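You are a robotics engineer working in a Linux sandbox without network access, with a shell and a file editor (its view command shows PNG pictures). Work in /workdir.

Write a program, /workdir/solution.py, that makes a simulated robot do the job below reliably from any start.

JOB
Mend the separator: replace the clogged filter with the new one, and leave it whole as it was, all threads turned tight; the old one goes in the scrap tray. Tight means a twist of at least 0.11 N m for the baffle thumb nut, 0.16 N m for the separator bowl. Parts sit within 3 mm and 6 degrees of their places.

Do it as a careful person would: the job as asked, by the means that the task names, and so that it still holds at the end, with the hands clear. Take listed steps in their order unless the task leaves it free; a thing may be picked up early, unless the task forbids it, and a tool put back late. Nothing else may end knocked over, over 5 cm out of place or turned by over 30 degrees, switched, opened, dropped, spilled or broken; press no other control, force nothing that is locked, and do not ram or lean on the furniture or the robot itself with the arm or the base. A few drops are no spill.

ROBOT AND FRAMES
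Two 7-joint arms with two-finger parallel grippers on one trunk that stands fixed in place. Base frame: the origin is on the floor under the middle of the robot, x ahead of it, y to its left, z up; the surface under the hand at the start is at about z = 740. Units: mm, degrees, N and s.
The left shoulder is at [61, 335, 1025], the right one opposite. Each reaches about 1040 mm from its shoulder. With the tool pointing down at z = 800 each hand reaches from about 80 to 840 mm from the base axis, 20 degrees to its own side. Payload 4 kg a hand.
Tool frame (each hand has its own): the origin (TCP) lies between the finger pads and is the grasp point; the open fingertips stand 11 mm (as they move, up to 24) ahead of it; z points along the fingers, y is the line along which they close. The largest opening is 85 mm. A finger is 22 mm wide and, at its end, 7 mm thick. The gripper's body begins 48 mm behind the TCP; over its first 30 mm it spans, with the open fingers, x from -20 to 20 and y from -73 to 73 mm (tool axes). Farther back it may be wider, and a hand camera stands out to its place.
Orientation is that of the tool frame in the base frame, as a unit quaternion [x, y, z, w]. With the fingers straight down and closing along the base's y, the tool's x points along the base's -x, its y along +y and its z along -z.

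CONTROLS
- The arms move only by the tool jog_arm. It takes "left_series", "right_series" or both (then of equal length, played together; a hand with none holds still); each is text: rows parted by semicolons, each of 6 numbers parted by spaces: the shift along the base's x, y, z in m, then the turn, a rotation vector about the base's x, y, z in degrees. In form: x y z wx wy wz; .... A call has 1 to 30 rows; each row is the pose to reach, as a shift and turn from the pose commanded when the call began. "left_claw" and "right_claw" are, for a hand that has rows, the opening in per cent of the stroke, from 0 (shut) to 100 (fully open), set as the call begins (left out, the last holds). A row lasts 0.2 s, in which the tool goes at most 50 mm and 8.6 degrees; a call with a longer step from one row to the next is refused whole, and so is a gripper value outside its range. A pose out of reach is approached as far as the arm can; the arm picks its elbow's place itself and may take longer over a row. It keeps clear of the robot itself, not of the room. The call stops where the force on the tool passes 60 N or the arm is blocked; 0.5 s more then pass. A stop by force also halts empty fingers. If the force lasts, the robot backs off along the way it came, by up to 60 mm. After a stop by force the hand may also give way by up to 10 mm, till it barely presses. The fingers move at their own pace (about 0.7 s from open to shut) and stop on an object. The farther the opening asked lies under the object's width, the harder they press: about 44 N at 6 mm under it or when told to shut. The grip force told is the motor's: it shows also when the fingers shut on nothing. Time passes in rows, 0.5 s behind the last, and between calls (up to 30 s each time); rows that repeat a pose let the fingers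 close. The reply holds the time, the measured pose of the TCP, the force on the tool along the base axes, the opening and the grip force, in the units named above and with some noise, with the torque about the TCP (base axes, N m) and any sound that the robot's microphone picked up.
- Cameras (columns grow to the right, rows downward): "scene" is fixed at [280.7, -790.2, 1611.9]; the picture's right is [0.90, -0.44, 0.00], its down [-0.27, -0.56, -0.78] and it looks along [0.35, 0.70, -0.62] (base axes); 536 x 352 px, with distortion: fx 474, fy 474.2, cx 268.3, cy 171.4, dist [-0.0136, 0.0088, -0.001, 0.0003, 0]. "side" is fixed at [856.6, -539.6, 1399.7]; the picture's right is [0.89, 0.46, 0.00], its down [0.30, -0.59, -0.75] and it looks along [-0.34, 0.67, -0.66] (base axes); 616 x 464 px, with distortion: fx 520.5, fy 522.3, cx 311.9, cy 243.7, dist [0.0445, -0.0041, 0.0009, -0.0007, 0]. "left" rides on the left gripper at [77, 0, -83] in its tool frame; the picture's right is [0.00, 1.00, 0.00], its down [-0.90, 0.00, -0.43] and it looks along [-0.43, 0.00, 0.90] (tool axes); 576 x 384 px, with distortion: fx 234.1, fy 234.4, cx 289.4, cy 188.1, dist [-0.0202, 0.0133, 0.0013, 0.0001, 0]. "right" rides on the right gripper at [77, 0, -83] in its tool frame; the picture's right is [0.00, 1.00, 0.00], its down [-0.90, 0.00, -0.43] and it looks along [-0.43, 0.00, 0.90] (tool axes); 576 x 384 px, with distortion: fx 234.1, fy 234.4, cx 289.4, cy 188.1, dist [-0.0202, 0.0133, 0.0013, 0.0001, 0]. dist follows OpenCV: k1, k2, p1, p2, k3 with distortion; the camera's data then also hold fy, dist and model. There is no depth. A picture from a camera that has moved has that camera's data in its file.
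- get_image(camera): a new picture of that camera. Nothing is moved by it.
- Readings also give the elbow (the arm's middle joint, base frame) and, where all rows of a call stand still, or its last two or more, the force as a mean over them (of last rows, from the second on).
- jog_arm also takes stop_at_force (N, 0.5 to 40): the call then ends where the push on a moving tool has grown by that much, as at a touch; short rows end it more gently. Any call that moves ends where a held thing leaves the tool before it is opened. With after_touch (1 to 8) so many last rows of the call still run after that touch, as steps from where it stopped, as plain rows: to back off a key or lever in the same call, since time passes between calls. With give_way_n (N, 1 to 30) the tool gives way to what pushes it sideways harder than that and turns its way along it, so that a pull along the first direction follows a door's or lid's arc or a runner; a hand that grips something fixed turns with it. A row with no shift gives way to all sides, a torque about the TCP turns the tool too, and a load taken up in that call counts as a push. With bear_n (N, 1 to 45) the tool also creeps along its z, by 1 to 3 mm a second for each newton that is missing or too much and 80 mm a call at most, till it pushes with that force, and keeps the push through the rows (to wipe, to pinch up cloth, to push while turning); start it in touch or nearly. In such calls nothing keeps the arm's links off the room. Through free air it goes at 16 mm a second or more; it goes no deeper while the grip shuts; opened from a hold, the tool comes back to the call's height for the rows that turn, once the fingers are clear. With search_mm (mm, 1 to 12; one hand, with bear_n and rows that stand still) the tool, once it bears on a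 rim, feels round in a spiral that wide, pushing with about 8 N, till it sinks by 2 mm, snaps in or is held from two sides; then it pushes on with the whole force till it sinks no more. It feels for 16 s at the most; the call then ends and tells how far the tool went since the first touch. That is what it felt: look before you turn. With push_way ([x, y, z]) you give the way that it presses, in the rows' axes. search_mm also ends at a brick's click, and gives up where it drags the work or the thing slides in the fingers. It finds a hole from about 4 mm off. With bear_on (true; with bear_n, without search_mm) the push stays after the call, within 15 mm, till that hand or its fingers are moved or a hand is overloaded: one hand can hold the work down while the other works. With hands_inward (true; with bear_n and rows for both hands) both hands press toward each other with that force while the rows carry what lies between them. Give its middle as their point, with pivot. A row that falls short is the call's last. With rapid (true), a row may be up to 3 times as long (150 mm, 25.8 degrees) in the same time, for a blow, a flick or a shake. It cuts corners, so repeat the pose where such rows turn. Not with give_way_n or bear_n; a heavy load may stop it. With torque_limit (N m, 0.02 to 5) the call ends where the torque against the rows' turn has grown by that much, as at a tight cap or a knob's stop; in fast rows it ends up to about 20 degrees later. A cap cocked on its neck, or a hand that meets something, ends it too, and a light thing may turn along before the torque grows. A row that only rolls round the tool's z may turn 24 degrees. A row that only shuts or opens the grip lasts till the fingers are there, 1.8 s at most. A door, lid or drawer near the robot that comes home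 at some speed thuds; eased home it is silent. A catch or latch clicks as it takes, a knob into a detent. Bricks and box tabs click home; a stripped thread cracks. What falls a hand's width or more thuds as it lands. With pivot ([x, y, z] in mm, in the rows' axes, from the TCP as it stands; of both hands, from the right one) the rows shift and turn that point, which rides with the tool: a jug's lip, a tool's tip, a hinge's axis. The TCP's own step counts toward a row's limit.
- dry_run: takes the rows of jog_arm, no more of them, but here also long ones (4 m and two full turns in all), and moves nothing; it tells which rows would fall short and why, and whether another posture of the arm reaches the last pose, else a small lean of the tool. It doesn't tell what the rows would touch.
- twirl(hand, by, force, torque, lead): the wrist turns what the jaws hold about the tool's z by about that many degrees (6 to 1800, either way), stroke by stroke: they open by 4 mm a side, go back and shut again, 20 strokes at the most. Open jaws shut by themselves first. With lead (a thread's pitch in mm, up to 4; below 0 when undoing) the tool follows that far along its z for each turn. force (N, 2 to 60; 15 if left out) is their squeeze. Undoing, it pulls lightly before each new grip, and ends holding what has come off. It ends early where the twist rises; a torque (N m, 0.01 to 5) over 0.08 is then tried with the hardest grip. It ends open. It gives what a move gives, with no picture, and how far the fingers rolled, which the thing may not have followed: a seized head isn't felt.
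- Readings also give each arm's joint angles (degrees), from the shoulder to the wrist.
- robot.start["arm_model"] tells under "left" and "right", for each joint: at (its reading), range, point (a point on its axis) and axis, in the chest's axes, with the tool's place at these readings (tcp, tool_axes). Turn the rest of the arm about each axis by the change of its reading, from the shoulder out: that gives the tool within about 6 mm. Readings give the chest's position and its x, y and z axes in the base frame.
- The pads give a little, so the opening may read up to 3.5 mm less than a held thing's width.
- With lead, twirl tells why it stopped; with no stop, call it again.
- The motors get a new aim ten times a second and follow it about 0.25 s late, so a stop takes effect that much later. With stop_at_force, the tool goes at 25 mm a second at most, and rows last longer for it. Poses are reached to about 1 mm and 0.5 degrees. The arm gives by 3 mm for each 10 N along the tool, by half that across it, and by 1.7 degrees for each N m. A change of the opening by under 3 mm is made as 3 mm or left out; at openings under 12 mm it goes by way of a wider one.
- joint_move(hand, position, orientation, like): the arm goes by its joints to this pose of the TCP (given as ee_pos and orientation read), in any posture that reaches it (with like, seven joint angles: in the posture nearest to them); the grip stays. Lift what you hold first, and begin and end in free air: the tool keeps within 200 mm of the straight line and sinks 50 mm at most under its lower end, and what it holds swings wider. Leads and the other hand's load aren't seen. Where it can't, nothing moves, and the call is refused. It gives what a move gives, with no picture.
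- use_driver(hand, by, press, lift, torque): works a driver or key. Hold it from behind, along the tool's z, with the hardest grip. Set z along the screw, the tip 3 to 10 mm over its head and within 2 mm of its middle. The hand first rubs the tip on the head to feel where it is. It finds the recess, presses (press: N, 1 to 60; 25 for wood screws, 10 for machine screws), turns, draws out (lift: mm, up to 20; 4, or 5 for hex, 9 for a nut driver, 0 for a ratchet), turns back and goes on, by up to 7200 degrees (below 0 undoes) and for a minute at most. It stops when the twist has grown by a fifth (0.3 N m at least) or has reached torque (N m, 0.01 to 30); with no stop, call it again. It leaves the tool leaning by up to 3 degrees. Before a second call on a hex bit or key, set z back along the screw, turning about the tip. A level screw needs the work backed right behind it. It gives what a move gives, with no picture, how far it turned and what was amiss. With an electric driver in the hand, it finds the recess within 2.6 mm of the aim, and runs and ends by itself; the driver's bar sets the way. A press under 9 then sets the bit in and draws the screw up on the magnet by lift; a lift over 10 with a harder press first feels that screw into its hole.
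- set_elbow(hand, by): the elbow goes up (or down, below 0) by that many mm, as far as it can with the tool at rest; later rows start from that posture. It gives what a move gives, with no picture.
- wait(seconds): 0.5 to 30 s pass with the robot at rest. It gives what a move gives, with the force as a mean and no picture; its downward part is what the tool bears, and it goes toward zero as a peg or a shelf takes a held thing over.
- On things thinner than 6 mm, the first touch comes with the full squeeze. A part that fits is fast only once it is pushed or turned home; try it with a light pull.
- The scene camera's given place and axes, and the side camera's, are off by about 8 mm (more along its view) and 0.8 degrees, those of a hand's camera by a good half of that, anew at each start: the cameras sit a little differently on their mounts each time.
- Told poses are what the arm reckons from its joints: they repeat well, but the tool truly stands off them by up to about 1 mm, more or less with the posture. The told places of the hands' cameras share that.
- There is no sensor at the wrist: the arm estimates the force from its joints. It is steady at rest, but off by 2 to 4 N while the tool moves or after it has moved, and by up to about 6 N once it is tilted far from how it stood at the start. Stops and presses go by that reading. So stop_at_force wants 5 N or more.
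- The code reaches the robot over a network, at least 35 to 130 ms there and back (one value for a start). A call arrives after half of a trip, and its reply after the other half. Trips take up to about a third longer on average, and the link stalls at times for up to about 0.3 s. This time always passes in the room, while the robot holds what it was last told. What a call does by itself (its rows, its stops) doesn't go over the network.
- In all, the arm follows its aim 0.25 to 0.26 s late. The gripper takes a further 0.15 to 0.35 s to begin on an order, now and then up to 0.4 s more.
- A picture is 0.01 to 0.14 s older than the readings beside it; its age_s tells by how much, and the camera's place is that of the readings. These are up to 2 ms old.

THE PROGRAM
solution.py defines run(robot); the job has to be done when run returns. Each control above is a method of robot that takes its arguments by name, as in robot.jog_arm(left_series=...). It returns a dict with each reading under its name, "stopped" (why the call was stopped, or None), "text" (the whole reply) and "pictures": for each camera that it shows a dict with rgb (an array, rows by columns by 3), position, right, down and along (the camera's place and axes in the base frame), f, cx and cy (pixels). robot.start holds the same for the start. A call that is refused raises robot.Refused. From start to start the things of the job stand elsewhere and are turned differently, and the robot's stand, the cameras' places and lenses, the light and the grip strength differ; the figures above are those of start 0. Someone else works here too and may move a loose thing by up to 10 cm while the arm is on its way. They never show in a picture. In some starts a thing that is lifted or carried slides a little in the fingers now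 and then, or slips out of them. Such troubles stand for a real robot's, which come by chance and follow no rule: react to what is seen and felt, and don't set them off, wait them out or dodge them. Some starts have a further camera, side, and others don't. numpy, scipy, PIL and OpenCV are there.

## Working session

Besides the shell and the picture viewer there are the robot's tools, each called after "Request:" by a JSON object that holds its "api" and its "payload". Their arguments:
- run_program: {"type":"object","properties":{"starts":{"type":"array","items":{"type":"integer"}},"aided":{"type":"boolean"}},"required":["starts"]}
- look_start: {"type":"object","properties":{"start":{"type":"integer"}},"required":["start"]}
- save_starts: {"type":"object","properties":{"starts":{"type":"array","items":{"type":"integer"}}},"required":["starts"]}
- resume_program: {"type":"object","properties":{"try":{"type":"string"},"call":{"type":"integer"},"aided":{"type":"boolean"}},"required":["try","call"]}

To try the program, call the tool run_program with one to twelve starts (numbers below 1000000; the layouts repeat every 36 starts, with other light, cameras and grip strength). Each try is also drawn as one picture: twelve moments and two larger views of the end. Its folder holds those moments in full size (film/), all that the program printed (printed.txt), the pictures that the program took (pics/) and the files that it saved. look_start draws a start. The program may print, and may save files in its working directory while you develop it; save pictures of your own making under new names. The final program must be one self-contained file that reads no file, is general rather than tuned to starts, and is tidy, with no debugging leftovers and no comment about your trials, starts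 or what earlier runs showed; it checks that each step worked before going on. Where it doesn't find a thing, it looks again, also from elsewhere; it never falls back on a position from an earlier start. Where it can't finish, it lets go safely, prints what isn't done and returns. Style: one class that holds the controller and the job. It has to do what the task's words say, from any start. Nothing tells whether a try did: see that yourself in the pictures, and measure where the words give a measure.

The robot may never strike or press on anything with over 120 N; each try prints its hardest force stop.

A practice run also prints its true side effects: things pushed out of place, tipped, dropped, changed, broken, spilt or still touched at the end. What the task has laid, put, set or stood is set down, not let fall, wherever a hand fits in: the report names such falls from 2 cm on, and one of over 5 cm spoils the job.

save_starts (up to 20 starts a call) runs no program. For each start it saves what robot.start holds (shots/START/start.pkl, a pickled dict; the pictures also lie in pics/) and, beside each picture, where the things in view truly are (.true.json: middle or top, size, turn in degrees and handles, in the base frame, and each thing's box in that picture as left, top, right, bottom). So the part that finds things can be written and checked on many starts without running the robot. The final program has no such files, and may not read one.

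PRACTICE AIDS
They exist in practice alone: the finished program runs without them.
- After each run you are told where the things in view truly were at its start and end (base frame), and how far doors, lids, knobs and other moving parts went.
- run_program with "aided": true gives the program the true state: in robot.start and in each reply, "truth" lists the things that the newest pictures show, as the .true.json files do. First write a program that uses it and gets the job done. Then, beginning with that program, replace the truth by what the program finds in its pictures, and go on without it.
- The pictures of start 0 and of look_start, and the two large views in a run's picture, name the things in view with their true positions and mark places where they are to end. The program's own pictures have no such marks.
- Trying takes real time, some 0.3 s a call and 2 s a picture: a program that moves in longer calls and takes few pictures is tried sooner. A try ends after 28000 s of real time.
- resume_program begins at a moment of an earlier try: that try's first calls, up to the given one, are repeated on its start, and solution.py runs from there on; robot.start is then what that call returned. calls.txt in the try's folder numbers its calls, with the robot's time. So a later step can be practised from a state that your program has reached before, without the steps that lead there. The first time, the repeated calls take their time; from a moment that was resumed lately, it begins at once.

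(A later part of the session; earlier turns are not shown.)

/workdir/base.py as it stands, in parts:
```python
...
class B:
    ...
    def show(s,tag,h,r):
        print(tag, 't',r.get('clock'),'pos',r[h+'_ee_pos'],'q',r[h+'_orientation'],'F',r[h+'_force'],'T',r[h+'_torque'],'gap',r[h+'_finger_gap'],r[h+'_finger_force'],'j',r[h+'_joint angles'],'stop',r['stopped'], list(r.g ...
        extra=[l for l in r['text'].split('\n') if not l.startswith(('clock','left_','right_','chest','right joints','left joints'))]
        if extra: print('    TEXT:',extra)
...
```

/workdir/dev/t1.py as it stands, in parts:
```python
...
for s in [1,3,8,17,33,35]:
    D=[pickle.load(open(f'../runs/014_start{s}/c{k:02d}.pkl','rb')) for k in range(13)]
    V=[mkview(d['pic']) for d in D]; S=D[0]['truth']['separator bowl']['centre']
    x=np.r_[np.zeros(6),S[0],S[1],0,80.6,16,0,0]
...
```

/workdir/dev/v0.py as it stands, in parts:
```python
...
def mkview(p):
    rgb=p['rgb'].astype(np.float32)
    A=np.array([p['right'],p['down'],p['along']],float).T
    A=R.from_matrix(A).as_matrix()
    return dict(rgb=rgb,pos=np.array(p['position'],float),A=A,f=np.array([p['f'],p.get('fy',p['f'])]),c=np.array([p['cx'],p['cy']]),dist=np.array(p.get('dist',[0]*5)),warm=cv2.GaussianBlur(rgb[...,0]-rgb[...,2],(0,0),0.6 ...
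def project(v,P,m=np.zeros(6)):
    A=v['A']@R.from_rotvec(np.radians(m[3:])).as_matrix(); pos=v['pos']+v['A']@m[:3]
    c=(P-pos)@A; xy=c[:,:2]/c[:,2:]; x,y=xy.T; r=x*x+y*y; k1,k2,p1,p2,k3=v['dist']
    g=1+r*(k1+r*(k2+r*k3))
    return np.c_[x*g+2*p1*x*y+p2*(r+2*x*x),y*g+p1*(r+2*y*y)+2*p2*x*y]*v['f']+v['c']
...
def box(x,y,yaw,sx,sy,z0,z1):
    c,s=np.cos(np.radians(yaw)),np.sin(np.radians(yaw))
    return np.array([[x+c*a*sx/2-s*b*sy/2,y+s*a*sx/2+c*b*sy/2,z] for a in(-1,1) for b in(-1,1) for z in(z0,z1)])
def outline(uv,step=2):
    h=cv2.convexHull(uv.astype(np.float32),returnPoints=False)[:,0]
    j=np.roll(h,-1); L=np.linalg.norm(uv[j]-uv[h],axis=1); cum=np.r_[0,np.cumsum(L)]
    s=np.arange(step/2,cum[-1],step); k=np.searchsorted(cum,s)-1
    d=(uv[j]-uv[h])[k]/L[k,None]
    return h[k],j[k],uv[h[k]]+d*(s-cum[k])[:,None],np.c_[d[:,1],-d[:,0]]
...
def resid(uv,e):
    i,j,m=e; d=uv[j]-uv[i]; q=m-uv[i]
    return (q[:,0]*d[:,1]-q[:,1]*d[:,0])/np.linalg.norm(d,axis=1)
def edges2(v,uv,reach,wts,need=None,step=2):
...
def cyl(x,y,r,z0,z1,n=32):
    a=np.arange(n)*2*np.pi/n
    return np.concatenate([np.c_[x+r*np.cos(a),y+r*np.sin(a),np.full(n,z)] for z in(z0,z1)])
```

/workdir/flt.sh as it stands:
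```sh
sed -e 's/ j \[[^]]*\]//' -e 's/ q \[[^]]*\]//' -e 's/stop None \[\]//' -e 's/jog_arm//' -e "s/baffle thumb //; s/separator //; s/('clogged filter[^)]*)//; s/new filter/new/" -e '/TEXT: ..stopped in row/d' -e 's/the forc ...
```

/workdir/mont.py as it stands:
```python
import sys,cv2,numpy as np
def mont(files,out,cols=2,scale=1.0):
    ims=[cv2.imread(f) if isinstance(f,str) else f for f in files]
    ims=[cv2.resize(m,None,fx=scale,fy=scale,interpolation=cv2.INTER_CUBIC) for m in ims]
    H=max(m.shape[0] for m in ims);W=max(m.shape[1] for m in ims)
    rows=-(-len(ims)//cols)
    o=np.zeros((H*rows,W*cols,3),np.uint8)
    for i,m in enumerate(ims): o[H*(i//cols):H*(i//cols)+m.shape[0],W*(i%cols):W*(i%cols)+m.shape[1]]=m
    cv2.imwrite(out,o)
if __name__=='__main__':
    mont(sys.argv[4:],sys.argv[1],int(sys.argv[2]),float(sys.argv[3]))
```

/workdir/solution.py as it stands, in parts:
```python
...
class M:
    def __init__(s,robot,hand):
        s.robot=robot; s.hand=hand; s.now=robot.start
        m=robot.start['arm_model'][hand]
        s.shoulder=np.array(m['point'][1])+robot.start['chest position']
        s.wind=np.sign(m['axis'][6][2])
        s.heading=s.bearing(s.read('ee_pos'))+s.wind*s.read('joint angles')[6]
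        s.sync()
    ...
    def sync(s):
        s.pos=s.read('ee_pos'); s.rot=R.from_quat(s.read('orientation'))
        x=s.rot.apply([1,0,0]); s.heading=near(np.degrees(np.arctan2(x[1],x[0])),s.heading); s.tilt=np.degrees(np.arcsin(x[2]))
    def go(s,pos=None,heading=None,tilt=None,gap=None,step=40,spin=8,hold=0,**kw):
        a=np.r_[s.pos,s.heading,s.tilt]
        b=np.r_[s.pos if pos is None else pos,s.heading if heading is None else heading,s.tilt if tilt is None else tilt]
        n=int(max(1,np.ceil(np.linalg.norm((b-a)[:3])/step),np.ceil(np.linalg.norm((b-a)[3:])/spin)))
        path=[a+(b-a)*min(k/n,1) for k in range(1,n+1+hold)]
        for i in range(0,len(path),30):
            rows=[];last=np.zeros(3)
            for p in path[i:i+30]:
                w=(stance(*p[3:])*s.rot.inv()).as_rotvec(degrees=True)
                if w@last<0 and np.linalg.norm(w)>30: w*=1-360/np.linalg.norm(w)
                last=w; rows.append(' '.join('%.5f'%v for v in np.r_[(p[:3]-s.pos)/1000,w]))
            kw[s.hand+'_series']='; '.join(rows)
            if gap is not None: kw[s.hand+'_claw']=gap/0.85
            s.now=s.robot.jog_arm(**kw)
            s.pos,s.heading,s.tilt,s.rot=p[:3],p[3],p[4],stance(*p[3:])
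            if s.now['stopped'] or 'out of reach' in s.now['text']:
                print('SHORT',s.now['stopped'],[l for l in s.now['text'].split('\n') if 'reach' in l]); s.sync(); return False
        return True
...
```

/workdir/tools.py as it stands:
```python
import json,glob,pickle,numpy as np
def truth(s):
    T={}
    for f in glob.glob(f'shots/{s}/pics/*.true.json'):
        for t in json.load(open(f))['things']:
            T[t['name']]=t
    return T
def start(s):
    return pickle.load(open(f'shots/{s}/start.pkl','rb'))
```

```bash
cd /workdir/dev && cat > t3.py <<'EOF'
from v0 import *
import sys
np.set_printoptions(precision=2,suppress=True,linewidth=220)
DD={s:[pickle.load(open(f'../runs/014_start{s}/c{k:02d}.pkl','rb')) for k in range(13)] for s in [1,3,8,17,33,35]}
for gam,wts,top in [(1,(-1,0,1),0),(2.2,(-1,0,1),0),(2.2,(-.25,0,1),0),(1,(-1,0,0),1),(2.2,(-1,0,0),1),(1,(-1,0,1),1),(2.2,(-1,0,1),1)]:
  out=[]
  for s,D in DD.items():
    V=[mkview(d['pic']) for d in D]; S=D[0]['truth']['separator bowl']['centre']
    for v in V: v['sm']=cv2.GaussianBlur(255*(v['rgb']/255)**gam,(0,0),0.6)
    x=np.r_[np.zeros(6),S[0],S[1],0,80.6,16,0,0]
    for reach in(14,8,4,2,2):
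        tp=top and reach<5
        mod=lambda x:box(x[6],x[7],x[8],x[9],x[9],764-(0 if tp else x[10])+x[11],764+x[11])
        E=[edges2(v,project(v,mod(x),x[:6]),reach,wts if reach<5 else (-1,0,1),'wood' if not tp else 'brass') for v in V]
        f=lambda x:np.concatenate([resid(project(v,mod(x),x[:6]),e)-x[12] for v,e in zip(V,E)]+[x[:3]/5,x[3:6]/0.5,[x[11]*.3,x[12]*2,(x[10]-16)*.3]])
        r=least_squares(f,x,loss='cauchy',f_scale=reach/4); x=r.x
    O=[]
    for v,e in zip(V,E):
        r2=least_squares(lambda d:resid(project(v,mod(x)+[d[0],d[1],0],x[:6]),e)-x[12],[0,0],loss='cauchy',f_scale=.5); O.append(np.r_[r2.x,np.median(abs(r2.fun))*1.48])
    O=np.array(O)
    out.append(np.r_[x[:6],x[6:8]-S[:2],x[8:],np.median(abs(r.fun))*1.48,np.sqrt((O[:,:2]**2).sum(1).mean()),O[:,2].mean()])
  print(gam,wts,top); print(np.array(out))
EOF
python3 t3.py
```

```text
1 (-1, 0, 1) 0
[[  5.97   0.35  -0.86  -0.32  -0.29  -0.11   0.73  -0.77   0.04  80.42  12.32  -0.26   0.27   0.27   0.4    0.13]
 [  0.35  -4.17  -2.7    0.14  -0.25   0.24   0.03  -0.92  -0.11  81.2   11.86   1.21   0.14   0.23   0.27   0.18]
 [ -1.86   1.29 -16.13   0.36   0.05  -0.01  -0.3   -0.16  -0.08  80.73  13.67  -0.09   0.13   0.24   0.3    0.13]
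 [ -4.09   0.43  -1.4    0.4   -0.08  -0.09   1.37  -0.28   0.04  80.29  13.01   2.11   0.46   0.23   0.34   0.16]
 [  3.36   2.31   0.85   0.22   0.22   0.2   -0.15  -0.82  -0.08  81.28  10.21   1.01   0.01   0.23   0.21   0.17]
 [ -2.42   3.18   0.74  -0.25  -0.06  -0.01  -0.06  -0.16  -0.08  80.66  13.7    0.23   0.26   0.21   0.32   0.14]]
2.2 (-1, 0, 1) 0
[[  5.89  -0.23  -0.84  -0.43  -0.27  -0.13   0.74  -0.73   0.04  80.31   4.57  -0.56   0.05   0.28   0.41   0.13]
 [ -0.22  -4.82  -2.39   0.01  -0.1    0.25   0.03  -0.95  -0.06  80.16  15.48   1.07   0.11   0.19   0.18   0.14]
 [ -1.94   0.74 -15.99   0.26   0.07  -0.02  -0.27  -0.13  -0.05  80.36  16.01  -0.3   -0.02   0.23   0.22   0.14]
 [ -4.34   0.09  -1.09   0.34  -0.    -0.11   1.41  -0.32   0.07  79.62  16.3    1.97   0.28   0.19   0.52   0.13]
 [  2.82   1.85   1.15   0.11   0.37   0.18  -0.14  -0.87  -0.04  80.15   2.32   1.     0.08   0.14   0.18   0.1 ]
 [ -2.09   2.97   1.08  -0.3   -0.14  -0.01  -0.06  -0.26  -0.1   79.46  13.93   0.35   0.38   0.17   0.18   0.12]]
2.2 (-0.25, 0, 1) 0
[[  2.39   3.42  -0.92  -0.1    0.6    0.35   1.01  -0.72  -0.24  78.98   9.52   2.17   0.84   0.69   0.63   0.49]
 [ -0.06  -0.22  -9.07   0.25  -0.1    0.34   0.09  -0.94  -0.34  79.7   17.68   9.19  -0.11   0.48   0.43   0.39]
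 [ -1.64   3.   -16.5    0.38   0.05   0.06   0.55   0.55  -0.26  79.1   12.56   0.73   1.09   0.78   0.73   0.57]
 [ -5.22  -0.03  -0.37   0.35   0.25  -0.15   1.51  -0.31  -0.01  79.59  21.03   1.37  -0.47   0.54   0.4    0.4 ]
 [  1.56   0.92   1.81  -0.1    0.72   0.22  -0.1   -1.     0.01  78.36  26.54   0.99  -0.2    0.48   0.24   0.4 ]
 [ -4.31   3.79   0.95  -0.07   0.46  -0.15   0.04  -0.42   0.15  81.38  16.2   -0.48  -1.05   0.28   0.33   0.25]]
1 (-1, 0, 0) 1
[[  5.94  -0.47  -0.85  -0.49  -0.28  -0.14   0.68  -0.74   0.01  80.54  16.    -0.87   0.27   0.28   0.45   0.13]
 [  0.12  -5.05  -2.28  -0.01  -0.17   0.22   0.03  -0.94  -0.12  80.88  16.     0.47   0.31   0.18   0.2    0.14]
 [ -2.05   0.47 -15.96   0.19   0.11  -0.02  -0.3   -0.17  -0.1   80.46  16.    -0.72   0.3    0.19   0.2    0.11]
 [ -4.18  -0.47  -1.01   0.24  -0.03  -0.11   1.39  -0.34  -0.    80.09  16.     1.05   0.67   0.23   0.16   0.14]
 [  2.71   1.29   1.26   0.01   0.41   0.18  -0.14  -0.88  -0.09  80.35  16.     0.33   0.5    0.18   0.18   0.12]
 [ -2.29   2.66   1.06  -0.35  -0.11  -0.    -0.07  -0.19  -0.06  80.27  16.    -0.44   0.52   0.18   0.15   0.13]]
2.2 (-1, 0, 0) 1
[[  5.95  -0.37  -0.83  -0.47  -0.28  -0.14   0.69  -0.75   0.02  80.37  16.    -0.77   0.13   0.29   0.43   0.13]
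 [  0.18  -4.8   -2.16   0.04  -0.19   0.22   0.03  -0.98  -0.11  80.5   16.     0.58   0.07   0.19   0.18   0.14]
 [ -1.91   0.65 -15.94   0.24   0.07  -0.03  -0.3   -0.19  -0.1   80.44  16.    -0.61   0.08   0.22   0.2    0.12]
 [ -4.03  -0.27  -1.03   0.27  -0.07  -0.11   1.38  -0.37   0.    80.05  16.     1.24   0.3    0.22   0.16   0.14]
 [  2.78   1.46   1.2    0.04   0.39   0.18  -0.14  -0.89  -0.07  80.3   16.     0.57   0.16   0.18   0.15   0.11]
 [ -2.41   2.89   1.06  -0.3   -0.07  -0.01  -0.08  -0.21  -0.04  80.23  16.    -0.21   0.18   0.18   0.14   0.13]]
1 (-1, 0, 1) 1
[[  9.52   1.03  -0.58  -0.09  -1.14  -0.11   0.64  -0.73  -0.28  84.35  16.    -2.11  -1.27   0.49   0.63   0.22]
 [  4.76  -2.48  -2.13   0.64  -1.31   0.22  -0.01  -0.96  -0.49  84.55  16.    -0.88  -1.09   0.43   0.53   0.28]
 [ -1.42   0.78 -15.84   0.28  -0.03  -0.03  -0.3   -0.16  -0.22  80.92  16.    -1.38   0.32   0.34   0.83   0.2 ]
 [  0.32   2.33  -0.36   0.94  -1.15  -0.02   1.3   -0.39  -0.44  83.52  16.    -0.71  -0.67   0.45   0.48   0.28]
 [  5.99   3.5    1.52   0.57  -0.41   0.2   -0.14  -0.86  -0.35  83.28  16.    -0.73  -0.64   0.35   0.33   0.26]
 [ -6.03   5.07   1.45   0.33   0.81  -0.06  -0.08  -0.19   0.31  84.1   16.    -2.72  -0.89   0.41   0.53   0.27]]
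2.2 (-1, 0, 1) 1
[[  5.97  -0.26  -0.69  -0.45  -0.27  -0.14   0.66  -0.8    0.    80.08  16.    -0.9    0.26   0.32   0.46   0.16]
 [  0.24  -4.6   -2.05   0.08  -0.19   0.21   0.02  -1.    -0.13  80.12  16.     0.54   0.25   0.21   0.22   0.16]
 [ -1.82   0.76 -15.81   0.26   0.07  -0.03  -0.3   -0.23  -0.14  80.29  16.    -0.67   0.13   0.25   0.25   0.15]
 [ -3.98  -0.11  -0.86   0.31  -0.07  -0.11   1.36  -0.41  -0.02  79.75  16.     1.16   0.42   0.28   0.2    0.16]
 [  2.88   1.62   1.31   0.07   0.38   0.18  -0.16  -0.91  -0.1   80.04  16.     0.47   0.26   0.17   0.19   0.13]
 [ -2.64   2.85   1.13  -0.29  -0.02  -0.    -0.09  -0.24  -0.01  80.31  16.    -0.49   0.14   0.18   0.18   0.14]]
```

```bash
cd /workdir/dev && cat > t4.py <<'EOF'
from v0 import *
import sys; sys.path.append('..')
from mont import mont
np.set_printoptions(precision=2,suppress=True,linewidth=220)
def lin(v): v['sm']=cv2.GaussianBlur(255*(v['rgb']/255)**2.2,(0,0),0.6); return v
def fit(V,mod,x0,m,wts,reaches=(5,3,2,2),prior=None,need=None):
    x=np.array(x0,float)
    for reach in reaches:
        E=[edges2(v,project(v,mod(x),m),reach,wts,need,1.5) for v in V]
        f=lambda x:np.concatenate([resid(project(v,mod(x),m),e) for v,e in zip(V,E)]+[(x-x0)*(0.3 if prior is None else np.array(prior))])
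        r=least_squares(f,x,loss='cauchy',f_scale=reach/4); x=r.x
    return x,np.median(abs(r.fun))*1.48,len(r.fun)
def calib(V,S):
    x=np.r_[np.zeros(6),S[0],S[1],0]
    for reach in(14,8,4,2,2):
        tp=reach<5
        mod=lambda x:box(x[6],x[7],x[8],80.2,80.2,764-(0 if tp else 16),764)
        E=[edges2(v,project(v,mod(x),x[:6]),reach,(-1,0,0) if tp else (-1,0,1),'wood' if not tp else 'brass') for v in V]
        f=lambda x:np.concatenate([resid(project(v,mod(x),x[:6]),e) for v,e in zip(V,E)]+[x[:3]/5,x[3:6]/0.5])
        r=least_squares(f,x,loss='cauchy',f_scale=reach/4); x=r.x
    return x
def draw(v,m,sets,c,half=60,K=5):
    u=project(v,np.array([c],float),m)[0].astype(int)
    im=cv2.copyMakeBorder(v['rgb'][...,::-1].astype(np.uint8),half,half,half,half,0)[u[1]:u[1]+2*half,u[0]:u[0]+2*half]
    im=cv2.resize(im,None,fx=K,fy=K,interpolation=cv2.INTER_CUBIC)
    for P in sets:
        uv=(project(v,P,m)-u+half+0.5)*K-0.5
        cv2.polylines(im,[(cv2.convexHull(uv.astype(np.float32))*16).astype(np.int32)],True,(0,255,0),1,cv2.LINE_AA,4)
    return im
if __name__=='__main__':
  ims=[]
  for s in [3,8,33]:
    D=[pickle.load(open(f'../runs/014_start{s}/c{k:02d}.pkl','rb')) for k in range(13)]
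    V=[lin(mkview(d['pic'])) for d in D]; S=D[0]['truth']['separator bowl']['centre']
    c=calib(V,S); m=c[:6]; X,Y=c[6:8]
    n=fit(V[1:],lambda x:cyl(X+x[0],Y+x[1],x[2],x[3],x[4]),[0,0,4,847,855],m,(0,0,1)); print('nipple',n)
    k=fit(V[1:],lambda x:cyl(X+x[0],Y+x[1],x[2],x[3],x[4]),[0,0,21.5,784,793],m,(0,0,1)); print('collar',k)
    b=fit(V[1:],lambda x:cyl(X+x[0],Y+x[1],x[2],793,x[3]),[0,0,20,846],m,(-1,0,0),need='blue'); print('shell',b)
    def port(x,sg):
        P=cyl(0,0,x[0],x[2],x[3]); return np.c_[X+P[:,0],Y+sg*P[:,2],x[1]+P[:,1]]
    for sg in (1,-1): p=fit(V[1:],lambda x:port(x,sg),[5,773,30,43],m,(0,0,1)); print('port',p)
    F=D[0]['truth']['new filter']['centre']
    f=fit(V[:4],lambda x:cyl(x[0],x[1],x[2],748,x[3]),[F[0],F[1],11,774],m,(-1,0,0)); print('filter',f,F)
    for i in (1,10): ims.append(draw(V[i],m,[cyl(X,Y,n[0][2],*n[0][3:]),cyl(X,Y,k[0][2],*k[0][3:]),cyl(X,Y,b[0][2],793,b[0][3]),port(p[0],1),port(p[0],-1)],[X,Y,810],80,4))
  mont(ims,'../pics/m.png',3,1)
  V=[lin(mkview(pickle.load(open(f'../runs/007_start0/a{k}.pkl','rb'))[0])) for k in range(1,13)]
  V2=[lin(mkview(pickle.load(open(f'../runs/003_start0/v{k}.pkl','rb'))[0])) for k in range(1,8)]
  c=calib([V[k-1] for k in (1,4,5,6,8,9,10,12)]+V2,[665,-50]); m=c[:6]; X,Y=c[6:8]; print(c)
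  W=[V[k-1] for k in (8,9,10,12)]
  print('head',fit(W,lambda x:box(X+x[0],Y+x[1],x[2],x[3],x[3],x[4],x[4]),[0,0,0,44,784],m,(0,0,-1)))
  print('stud',fit(W,lambda x:cyl(X+x[0],Y+x[1],x[2],x[3],x[4]),[0,0,3,794,832],m,(0,0,1)))
  print('nut',fit([V[k-1] for k in (2,3,4,8)],lambda x:cyl(x[0],x[1],x[2],748,x[3]),[590,-261,13,760],m,(0,0,1)))
  print('old',fit([V[k-1] for k in (7,8,9,10)],lambda x:cyl(x[0],x[1],x[2],748,x[3]),[570,41,11,774],m,(0,0,1)))
  print('new',fit([V[k-1] for k in (4,5,8,9,10)],lambda x:cyl(x[0],x[1],x[2],748,x[3]),[693,-164,11,774],m,(-1,0,0)))
  print('bore',fit([V[k-1] for k in (4,5,8,9,10)],lambda x:cyl(x[0],x[1],x[2],774,774),[693,-164,4,774],m,(1,0,0)))
  print('nutbore',fit([V[k-1] for k in (2,3,4,8)],lambda x:cyl(x[0],x[1],x[2],760,760),[590,-261,4,760],m,(10,10,10)))
  print('collar',fit([V[k-1] for k in (2,3,4,5,8,9,10)],lambda x:cyl(x[0],x[1],x[2],748,x[3]),[591,-169,21.5,757],m,(0,0,1)))
  print('nipple',fit([V[k-1] for k in (3,4,8,9,10)],lambda x:cyl(x[0],x[1],x[2],x[3],x[4]),[591,-169,4,811,819],m,(0,0,1)))
EOF
python3 t4.py
```

```text
nipple (array([ -0.07,   0.04,   4.51, 846.21, 854.25]), np.float64(0.4315953079993879), 585)
collar (array([ -0.17,   0.09,  21.54, 784.93, 797.64]), np.float64(0.600982237578344), 596)
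shell (array([ -0.09,   0.02,  16.1 , 845.95]), np.float64(0.5643177952085241), 884)
port (array([  5.05, 773.81,  32.01,  42.5 ]), np.float64(0.450179671719348), 65)
port (array([  5.12, 774.28,  29.25,  42.97]), np.float64(0.6624158985573776), 201)
filter (array([ 747.48, -313.67,   10.83,  774.1 ]), np.float64(0.3051715907178761), 220) [748.0, -313.0, 761.0]
nipple (array([ -0.02,  -0.03,   4.47, 846.28, 854.46]), np.float64(0.40541159388890907), 526)
collar (array([ -0.06,   0.06,  21.43, 784.52, 798.41]), np.float64(0.5182247661971773), 943)
shell (array([ -0.06,   0.01,  16.29, 845.83]), np.float64(0.4930093099841987), 884)
port (array([  5.04, 773.33,  29.39,  43.68]), np.float64(0.7302436651652355), 151)
port (array([  5.17, 774.25,  29.34,  43.13]), np.float64(0.6743324877170133), 299)
filter (array([671.74, -27.39,  11.1 , 773.41]), np.float64(0.32866423460195865), 220) [672.0, -27.0, 761.0]
nipple (array([ -0.07,   0.01,   4.46, 846.18, 854.35]), np.float64(0.3626060324589822), 586)
collar (array([ -0.16,   0.06,  21.48, 784.91, 798.18]), np.float64(0.5615808144330284), 871)
shell (array([ -0.16,  -0.03,  16.05, 846.06]), np.float64(0.6123293836136046), 1161)
port (array([  4.95, 773.98,  30.38,  42.7 ]), np.float64(0.5442784850062384), 115)
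port (array([  6.45, 769.94,  28.9 ,  47.81]), np.float64(1.38789454653296), 337)
filter (array([ 622.19, -209.55,   10.84,  773.86]), np.float64(0.4322085414860702), 185) [623.0, -208.0, 761.0]
[  2.46  -4.03   2.34   0.4   -0.34  -0.41 664.75 -48.65  -0.08]
head (array([ -0.41,  -0.1 ,   0.14,  43.82, 784.18]), np.float64(0.21670677070404537), 466)
stud (array([ -0.35,  -0.14,   3.96, 794.31, 830.59]), np.float64(0.27535815248268264), 257)
nut (array([ 589.84, -257.28,   13.56,  758.49]), np.float64(0.3705261652805579), 323)
old (array([570.52,  40.78,  11.1 , 774.34]), np.float64(0.2593393686533035), 364)
new (array([ 692.64, -162.48,   10.91,  773.85]), np.float64(0.37240807559522204), 362)
bore (array([ 691.65, -161.39,    4.39,  774.  ]), np.float64(0.1851432679080377), 103)
nutbore (array([ 589.35, -257.27,    4.23,  760.  ]), np.float64(0.697664691152095), 108)
collar (array([ 589.58, -167.85,   22.03,  760.57]), np.float64(0.4397807008821091), 915)
nipple (array([ 589.56, -168.02,    4.57,  809.32,  817.75]), np.float64(0.5167820784287146), 274)
```

View /workdir/pics/m.png

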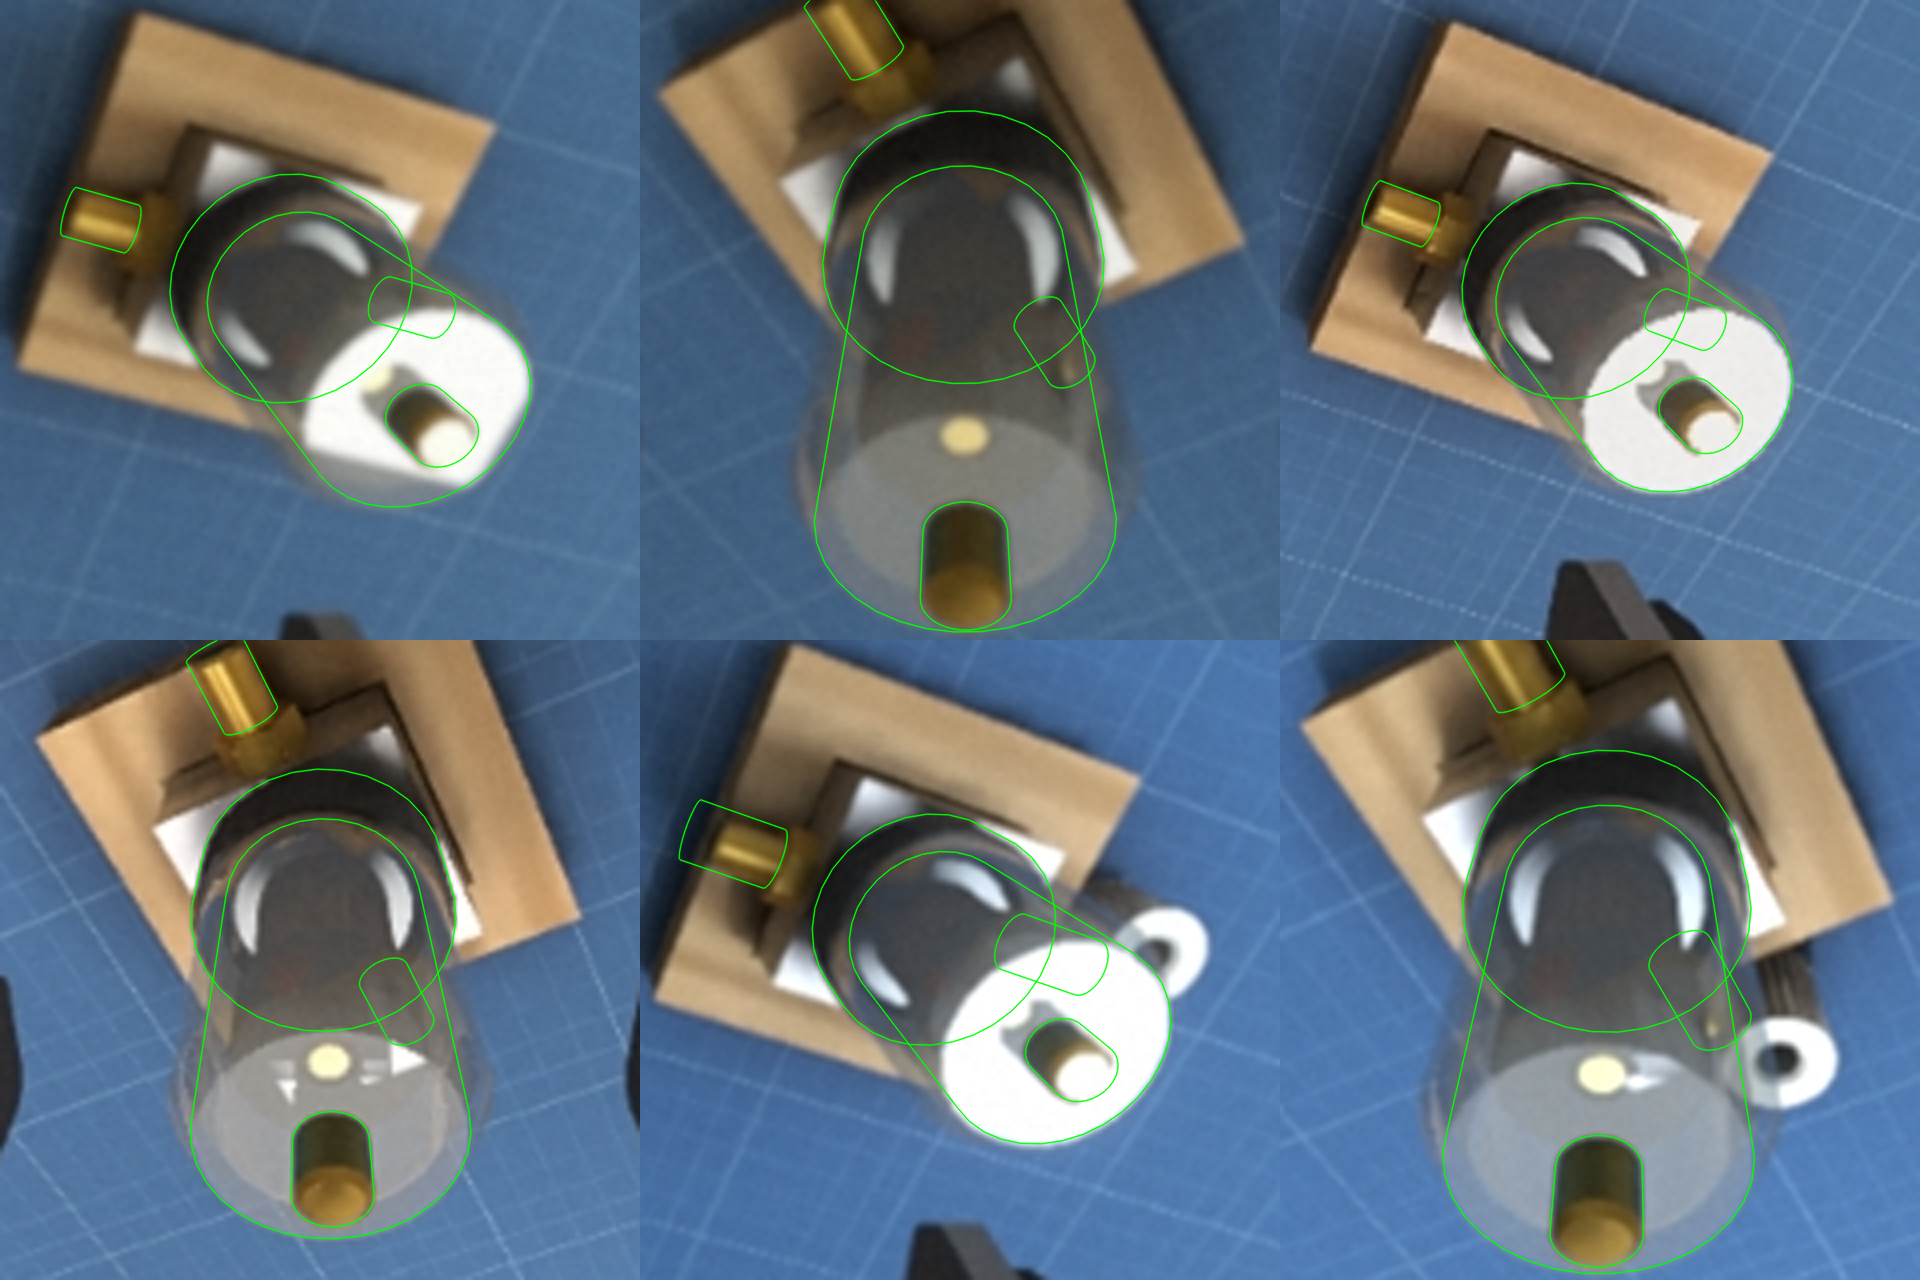

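```bash
cd /workdir && df -h . | tail -1; ls runs/014_start3/pics | head -12; cat runs/014_start3/pics/*right.json | head -c 700; du -sh runs; grep -h "stopped\|TEXT" runs/007_start0/printed.txt | sort | uniq -c | sort -rn | cut -c1-260 | head; python3 -c "import scipy,cv2,numpy,sys;print(scipy.__version__,cv2.__version__,numpy.__version__,sys.version)"
```

```text
/dev/vda        252G  2.0G   80G   3% /
000_left.json
000_left.png
000_right.json
000_right.png
000_scene.json
000_scene.png
000_side.json
000_side.png
009_right.json
009_right.png
013_right.json
013_right.png
{"position": [411.8, -374.6, 1171.7], "right": [-0.0004, 1.0, -0.0009], "down": [0.9015, 0.0008, 0.4327], "along": [0.4327, -0.0006, -0.9015], "f": 234.1, "cx": 289.4, "cy": 188.1, "fy": 234.4, "dist": [-0.0202, 0.0133, 0.0013, 0.0001, 0], "model": "radial", "age_s": 0.108}{"position": [698.9, -128.8, 1043.2], "right": [0.2702, -0.9628, 0.0049], "down": [-0.8699, -0.242, 0.4299], "along": [-0.4127, -0.1203, -0.9029], "f": 234.1, "cx": 289.4, "cy": 188.1, "fy": 234.4, "dist": [-0.0202, 0.0133, 0.0013, 0.0001, 0], "model": "radial", "age_s": 0.101}{"position": [748.7, -68.9, 968.2], "right": [0.2709, -0.9626, 0.0052], "down": [-0.8695, -0.2423, 0.4305], "along": [-0.4131, -0.1211, -0.9026], "f474M	runs
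      1 jog_arm t 382.6 pos [570.5, 39.7, 779.3] q [0.0, 1.0, 0.001, 0.0] F [0.6, 0.9, -0.1] T [-0.2, 0.1, 0.07] gap 22.1 29.4 j [24.0, 61.7, -28.4, 61.0, 27.9, 63.3, 128.3] stop stopped in row 7 (right hand): the force on the tool changed by as much as was as
      1 jog_arm t 364.1 pos [590.5, -258.9, 774.5] q [-0.002, 1.0, 0.002, 0.0] F [-0.6, 1.0, 1.0] T [-0.23, -0.11, 0.07] gap 25.5 44.1 j [-8.7, 52.1, -28.6, 86.1, 29.4, 49.4, 150.2] stop stopped in row 8 (right hand): the force on the tool changed by as much a
      1     TEXT: ['fingers rolled: -720.0', 'strokes: 5', 'stopped: it has come off its thread and is still held']
      1     TEXT: ["stopped in row 8 (right hand): the force on the tool changed by as much as was asked; the commanded pose now lies on the row's line, as far along as the tool got"]
      1     TEXT: ["stopped in row 7 (right hand): the force on the tool changed by as much as was asked; the commanded pose now lies on the row's line, as far along as the tool got"]
1.16.1 4.12.0 2.3.5 3.13.15 (main, Aug  5 2026, 12:25:43) [GCC 15.3.0]
```

```bash
cd /workdir && cat > main.py <<'EOF'
"""Replaces the clogged filter of an air separator and screws the separator together again.

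Units are mm, degrees, N and N m, in the base frame.
A stance of the hand is (x, y, z, heading, tilt): the heading is the direction of the hand's camera
side, and the tilt raises that side. A pose of a thing is (x, y, z, heading, lean): its middle, and
how far its axis leans from upright toward the heading.
"""
from types import SimpleNamespace as Record

import cv2
import numpy as np
from scipy.optimize import least_squares
from scipy.spatial.transform import Rotation

# Heights of the work place and of the separator's head in its block.
MAT = 748.0
TRAY_FLOOR, TRAY_RIM = MAT + 4, MAT + 22
BLOCK_TOP, PORT_AXIS, HEAD_TOP, BOSS_TOP, STUD_TOP = MAT + 16, MAT + 26, MAT + 36, MAT + 46, MAT + 84

# The arm: from the TCP back to the wrist, the longest stretch to the wrist, the last joint's range.
WRIST, STRETCH, ROLL_LIMIT = 309.5, 733.0, 166.0
CAMERA = np.array([77.0, 0.0, -83.0])
FULL_GAP = 85.0

UP = np.array([0.0, 0.0, 1.0, 0.0, 0.0])
RED, BLUE = 0, 2


def cylinder(radius, low, high):
    angle = np.linspace(0, 2 * np.pi, 32, endpoint=False)
    rim = radius * np.c_[np.cos(angle), np.sin(angle)]
    return np.vstack([np.c_[rim, np.full(32, z)] for z in (low, high)])


def box(x, y, z, pitch=np.inf):
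    """Points that fill a box at the given pitch; without one, its corners."""
    axes = [np.linspace(a, b, max(2, int(np.ceil(abs(b - a) / pitch)) + 1)) for a, b in (x, y, z)]
    return np.stack(np.meshgrid(*axes), -1).reshape(-1, 3)


# An outline is (points of a convex solid, colour channel, +1 if the solid is the brighter side).
BLOCK_FACE = (box((-40.1, 40.1), (-40.1, 40.1), (0, 0)), RED, 1)
HEAD_FACE = (box((-22, 22), (-22, 22), (0, 0)), BLUE, 1)
PORTS = [(cylinder(5, 30 * side, 43 * side)[:, ::-1] + [0, 0, PORT_AXIS - HEAD_TOP], BLUE, -1) for side in (1, -1)]
NIPPLE = (cylinder(4.5, 26.9, 35.1), BLUE, -1)

# seat: height of the foot when in place; rest: when only laid on; grip: of the pads' hold over the foot.
PARTS = {
    'bowl': Record(radius=21.5, width=40, height=70.5, grip=21, seat=HEAD_TOP, rest=HEAD_TOP + 4.3,
                   pitch=1.5, turns=3.4, twist=0.34,
                   outlines=[(cylinder(21.5, -35.2, -22.2), BLUE, -1), NIPPLE, (cylinder(16.2, -26, 26.8), RED, 1)]),
    'nut': Record(radius=13, width=26, height=12, grip=9.5, seat=STUD_TOP - 12, rest=STUD_TOP - 4.5,
                  pitch=1.25, turns=6.1, twist=0.26, outlines=[(cylinder(13, -6, 6), BLUE, -1)]),
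    'old filter': Record(radius=11, width=22, height=26, grip=15, seat=BOSS_TOP, rest=BOSS_TOP,
                         outlines=[(cylinder(11, -13, 13), BLUE, -1)]),
    'new filter': Record(radius=11, width=22, height=26, grip=15, seat=BOSS_TOP, rest=BOSS_TOP,
                         outlines=[(cylinder(11, -13, 13), RED, 1)]),
}


class Trouble(Exception):
    """A step can't be finished."""


class Lost(Exception):
    """The part is no longer between the fingers."""


def nearest_turn(angle, reference):
    return reference + (angle - reference + 180) % 360 - 180


def direction(heading):
    return np.array([np.cos(np.radians(heading)), np.sin(np.radians(heading)), 0, 0, 0])


def tool_axes(stance):
    return Rotation.from_euler('ZYX', [stance[3], -stance[4], 180], degrees=True)


def on_tool(points, stance):
    return tool_axes(stance).apply(points) + stance[:3]


def on_thing(points, pose):
    return Rotation.from_euler('ZY', pose[3:], degrees=True).apply(points) + pose[:3]


def fingertip(gap):
    """How far the fingertips stand ahead of the TCP."""
    return np.sqrt(57.5 ** 2 - (gap / 2 - 5.5) ** 2) - 33


def finger_solids(gap, pitch=np.inf):
    tip, half = fingertip(gap), gap / 2
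    finger = [box((-11, 11), (half, half + 8), (tip, tip - 38), pitch),
              box((-11, 11), (half + 8, half + 14), (tip - 20, tip - 38), pitch),
              box((-20, 20), (half, half + 30), (tip - 38, -60), pitch)]
    return finger + [solid * [1, -1, 1] for solid in finger] + [box((-20, 20), (-half, half), (-48, -60), pitch)]


def hand_points(gap):
    body = [box((-56, 45), (-45, 45), (-82, -130), 25), box((68, 104), (-15, 15), (-77, -115), 15)]
    return np.vstack(finger_solids(gap, 13) + body)


def project(view, points):
    axes = view.axes @ Rotation.from_rotvec(view.mount[3:], degrees=True).as_matrix()
    local = (points - view.position - view.axes @ view.mount[:3]) @ axes
    x, y = np.clip(local[:, :2] / np.maximum(local[:, 2:], 1), -3, 3).T
    k1, k2, p1, p2, k3 = view.dist
    r = x * x + y * y
    gain = 1 + r * (k1 + r * (k2 + r * k3))
    bent = np.c_[x * gain + 2 * p1 * x * y + p2 * (r + 2 * x * x), y * gain + 2 * p2 * x * y + p1 * (r + 2 * y * y)]
    return bent * view.focal + view.centre


def on_level(view, pixel, height):
    """Where the ray through a pixel meets a level plane."""
    bent = ((np.asarray(pixel, float) - view.centre) / view.focal).reshape(1, 1, 2)
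    axes = view.axes @ Rotation.from_rotvec(view.mount[3:], degrees=True).as_matrix()
    ray = axes @ np.r_[cv2.undistortPoints(bent, np.eye(3), view.dist)[0, 0], 1]
    origin = view.position + view.axes @ view.mount[:3]
    return origin + ray * (height - origin[2]) / min(ray[2], -1e-3)


def sample(image, pixels):
    """The image's values at an array (rows, columns, 2) of pixels; zero outside of it."""
    return cv2.remap(image.astype(np.float32, copy=False), pixels.astype(np.float32), None, cv2.INTER_LINEAR)


def paint(mask, pixels, grow=0):
    hull = np.round(cv2.convexHull(pixels.astype(np.float32)) * 8).astype(np.int32)
    cv2.fillConvexPoly(mask, hull, 1, shift=3)
    if grow:
        cv2.polylines(mask, [hull], True, 1, 2 * grow, shift=3)
    return mask


def contour(pixels):
    """Even steps round the hull of some pixels: the two hull corners of each, its place and normal."""
    first = cv2.convexHull(pixels.astype(np.float32), returnPoints=False)[:, 0]
    second = np.roll(first, -1)
    side = pixels[second] - pixels[first]
    length = np.linalg.norm(side, axis=1) + 1e-9
    end = np.cumsum(length)
    way = (np.arange(int(np.clip(end[-1] / 1.5, 12, 200))) + 0.5)
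    way *= end[-1] / len(way)
    k = np.searchsorted(end, way)
    along = side[k] / length[k, None]
    return first[k], second[k], pixels[second[k]] - along * (end[k] - way)[:, None], along[:, ::-1] * [1, -1]


def contrast(view, points, channel, sign):
    """How well an outline divides the picture, from -1 to 1."""
    _, _, place, normal = contour(project(view, points))
    inner, outer = sample(view.light[channel], np.stack([place - 1.5 * normal, place + 1.5 * normal]))
    return np.clip(sign * 2.5 * (inner - outer) / (inner + outer + 0.004), -1, 1).mean()


def edges(view, pixels, channel, sign, reach):
    """Edge points within reach of an outline, each with its hull corners, and the count looked for."""
    first, second, place, normal = contour(pixels)
    offset = np.arange(-reach - 3, reach + 3.1, 0.5)
    profile = sample(view.light[channel], place[:, None] + offset[:, None] * normal[:, None])
    slope = sign * (profile[:, :-4] - profile[:, 4:])
    step = slope / (profile[:, :-4] + profile[:, 4:] + 0.004)
    offset, row, window = offset[2:-2], np.arange(len(place)), np.arange(-4, 5)
    peak = 4 + np.argmax((slope * np.abs(step) * np.exp(-(offset / reach) ** 2))[:, 4:-4], axis=1)
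    for _ in range(3):
        peak = np.clip(peak + np.sign(slope[row, peak + 1] - slope[row, peak - 1]).astype(int), 4, len(offset) - 5)
    weight = np.maximum(slope[row[:, None], peak[:, None] + window] - 0.35 * slope[row, peak, None], 0) + 1e-9
    found = place + normal * (offset[peak] + 0.5 * (weight @ window) / weight.sum(1))[:, None]
    visible = sample(view.clear, place[None])[0] > 0.9
    good = visible & (step[row, peak] > 0.1)
    return first[good], second[good], found[good], visible.sum()


def distances(pixels, first, second, found, _):
    side, way = pixels[second] - pixels[first], found - pixels[first]
    return (way[:, 0] * side[:, 1] - way[:, 1] * side[:, 0]) / (np.linalg.norm(side, axis=1) + 1e-9)


def fit(outlines, spread, reaches):
    """Finds the changes that lay outlines(changes) on the pictures' edges, and the share that then lies on one."""
    changes = np.zeros(len(spread))
    for reach in reaches:
        marks = [edges(*outline, reach) for outline in outlines(changes)]

        def misfit(values):
            return np.concatenate([distances(outline[1], *mark) for outline, mark in zip(outlines(values), marks)]
                                  + [values / spread])
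        result = least_squares(misfit, changes, loss='soft_l1' if reach > 3 else 'cauchy', f_scale=reach / 4,
                               ftol=1e-4, max_nfev=20)
        changes = result.x
    return changes, (np.abs(result.fun[:-len(spread)]) < 1).sum() / max(sum(mark[3] for mark in marks), 30)


def fit_pose(view, outlines, pose, freedoms, spread, reaches=(6, 3, 2)):
    """Moves a pose along the given freedoms till its outlines match the view."""
    freedoms = np.array(freedoms, float)
    changes, support = fit(lambda values: [(view, project(view, on_thing(points, pose + values @ freedoms)), *colour)
                                           for points, *colour in outlines], np.array(spread, float), reaches)
    return pose + changes @ freedoms, support


class SeparatorJob:
    """Drives one arm through the job; the other arm stands aside."""

    def __init__(self, robot):
        self.robot = robot
        self.now = robot.start
        self.mount = np.zeros(6)
        self.hand = self.block = self.head = self.tray = None
        self.held = self.hold = None
        self.poses = {}
        self.gap = FULL_GAP
        self.away, self.mat_edge = 0.0, np.inf

    # ---- the arm

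    def read(self, name):
        return np.array(self.now[f'{self.hand}_{name}'], float)

    def use(self, hand):
        model = self.robot.start['arm_model'][hand]
        self.hand = hand
        self.shoulder = np.array(model['point'][1]) + self.robot.start['chest position']
        self.winding = np.sign(model['axis'][6][2])
        self.resync()

    def bearing(self, point):
        return np.degrees(np.arctan2(point[1] - self.shoulder[1], point[0] - self.shoulder[0]))

    def measured(self):
        position, side = self.read('ee_pos'), Rotation.from_quat(self.read('orientation')).apply([1, 0, 0])
        wound = self.bearing(position) + self.winding * self.read('joint angles')[6]
        heading = nearest_turn(np.degrees(np.arctan2(side[1], side[0])), wound)
        return np.r_[position, heading, np.degrees(np.arcsin(side[2]))]

    def resync(self):
        """Counts further rows from where the tool is, not from where it was sent."""
        self.aim, self.aim_axes = self.measured(), Rotation.from_quat(self.read('orientation'))

    def rest(self):
        self.now = self.robot.wait(seconds=0.5)

    def stretch(self, stance):
        return np.linalg.norm(on_tool([0, 0, -WRIST], stance) - self.shoulder)

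    def roll_room(self, way):
        """How far the heading may still turn up (+1) or down (-1)."""
        return ROLL_LIMIT - way * self.winding * self.read('joint angles')[6]

    def follow(self, path, **options):
        """Sends the stances as rows; false if the arm stopped or fell short."""
        for first in range(0, len(path), 24):
            rows, last = [], np.zeros(3)
            for stance in path[first:first + 24]:
                turn = (tool_axes(stance) * self.aim_axes.inv()).as_rotvec(degrees=True)
                if turn @ last < -1000:
                    turn *= 1 - 360 / np.linalg.norm(turn)
                last = turn
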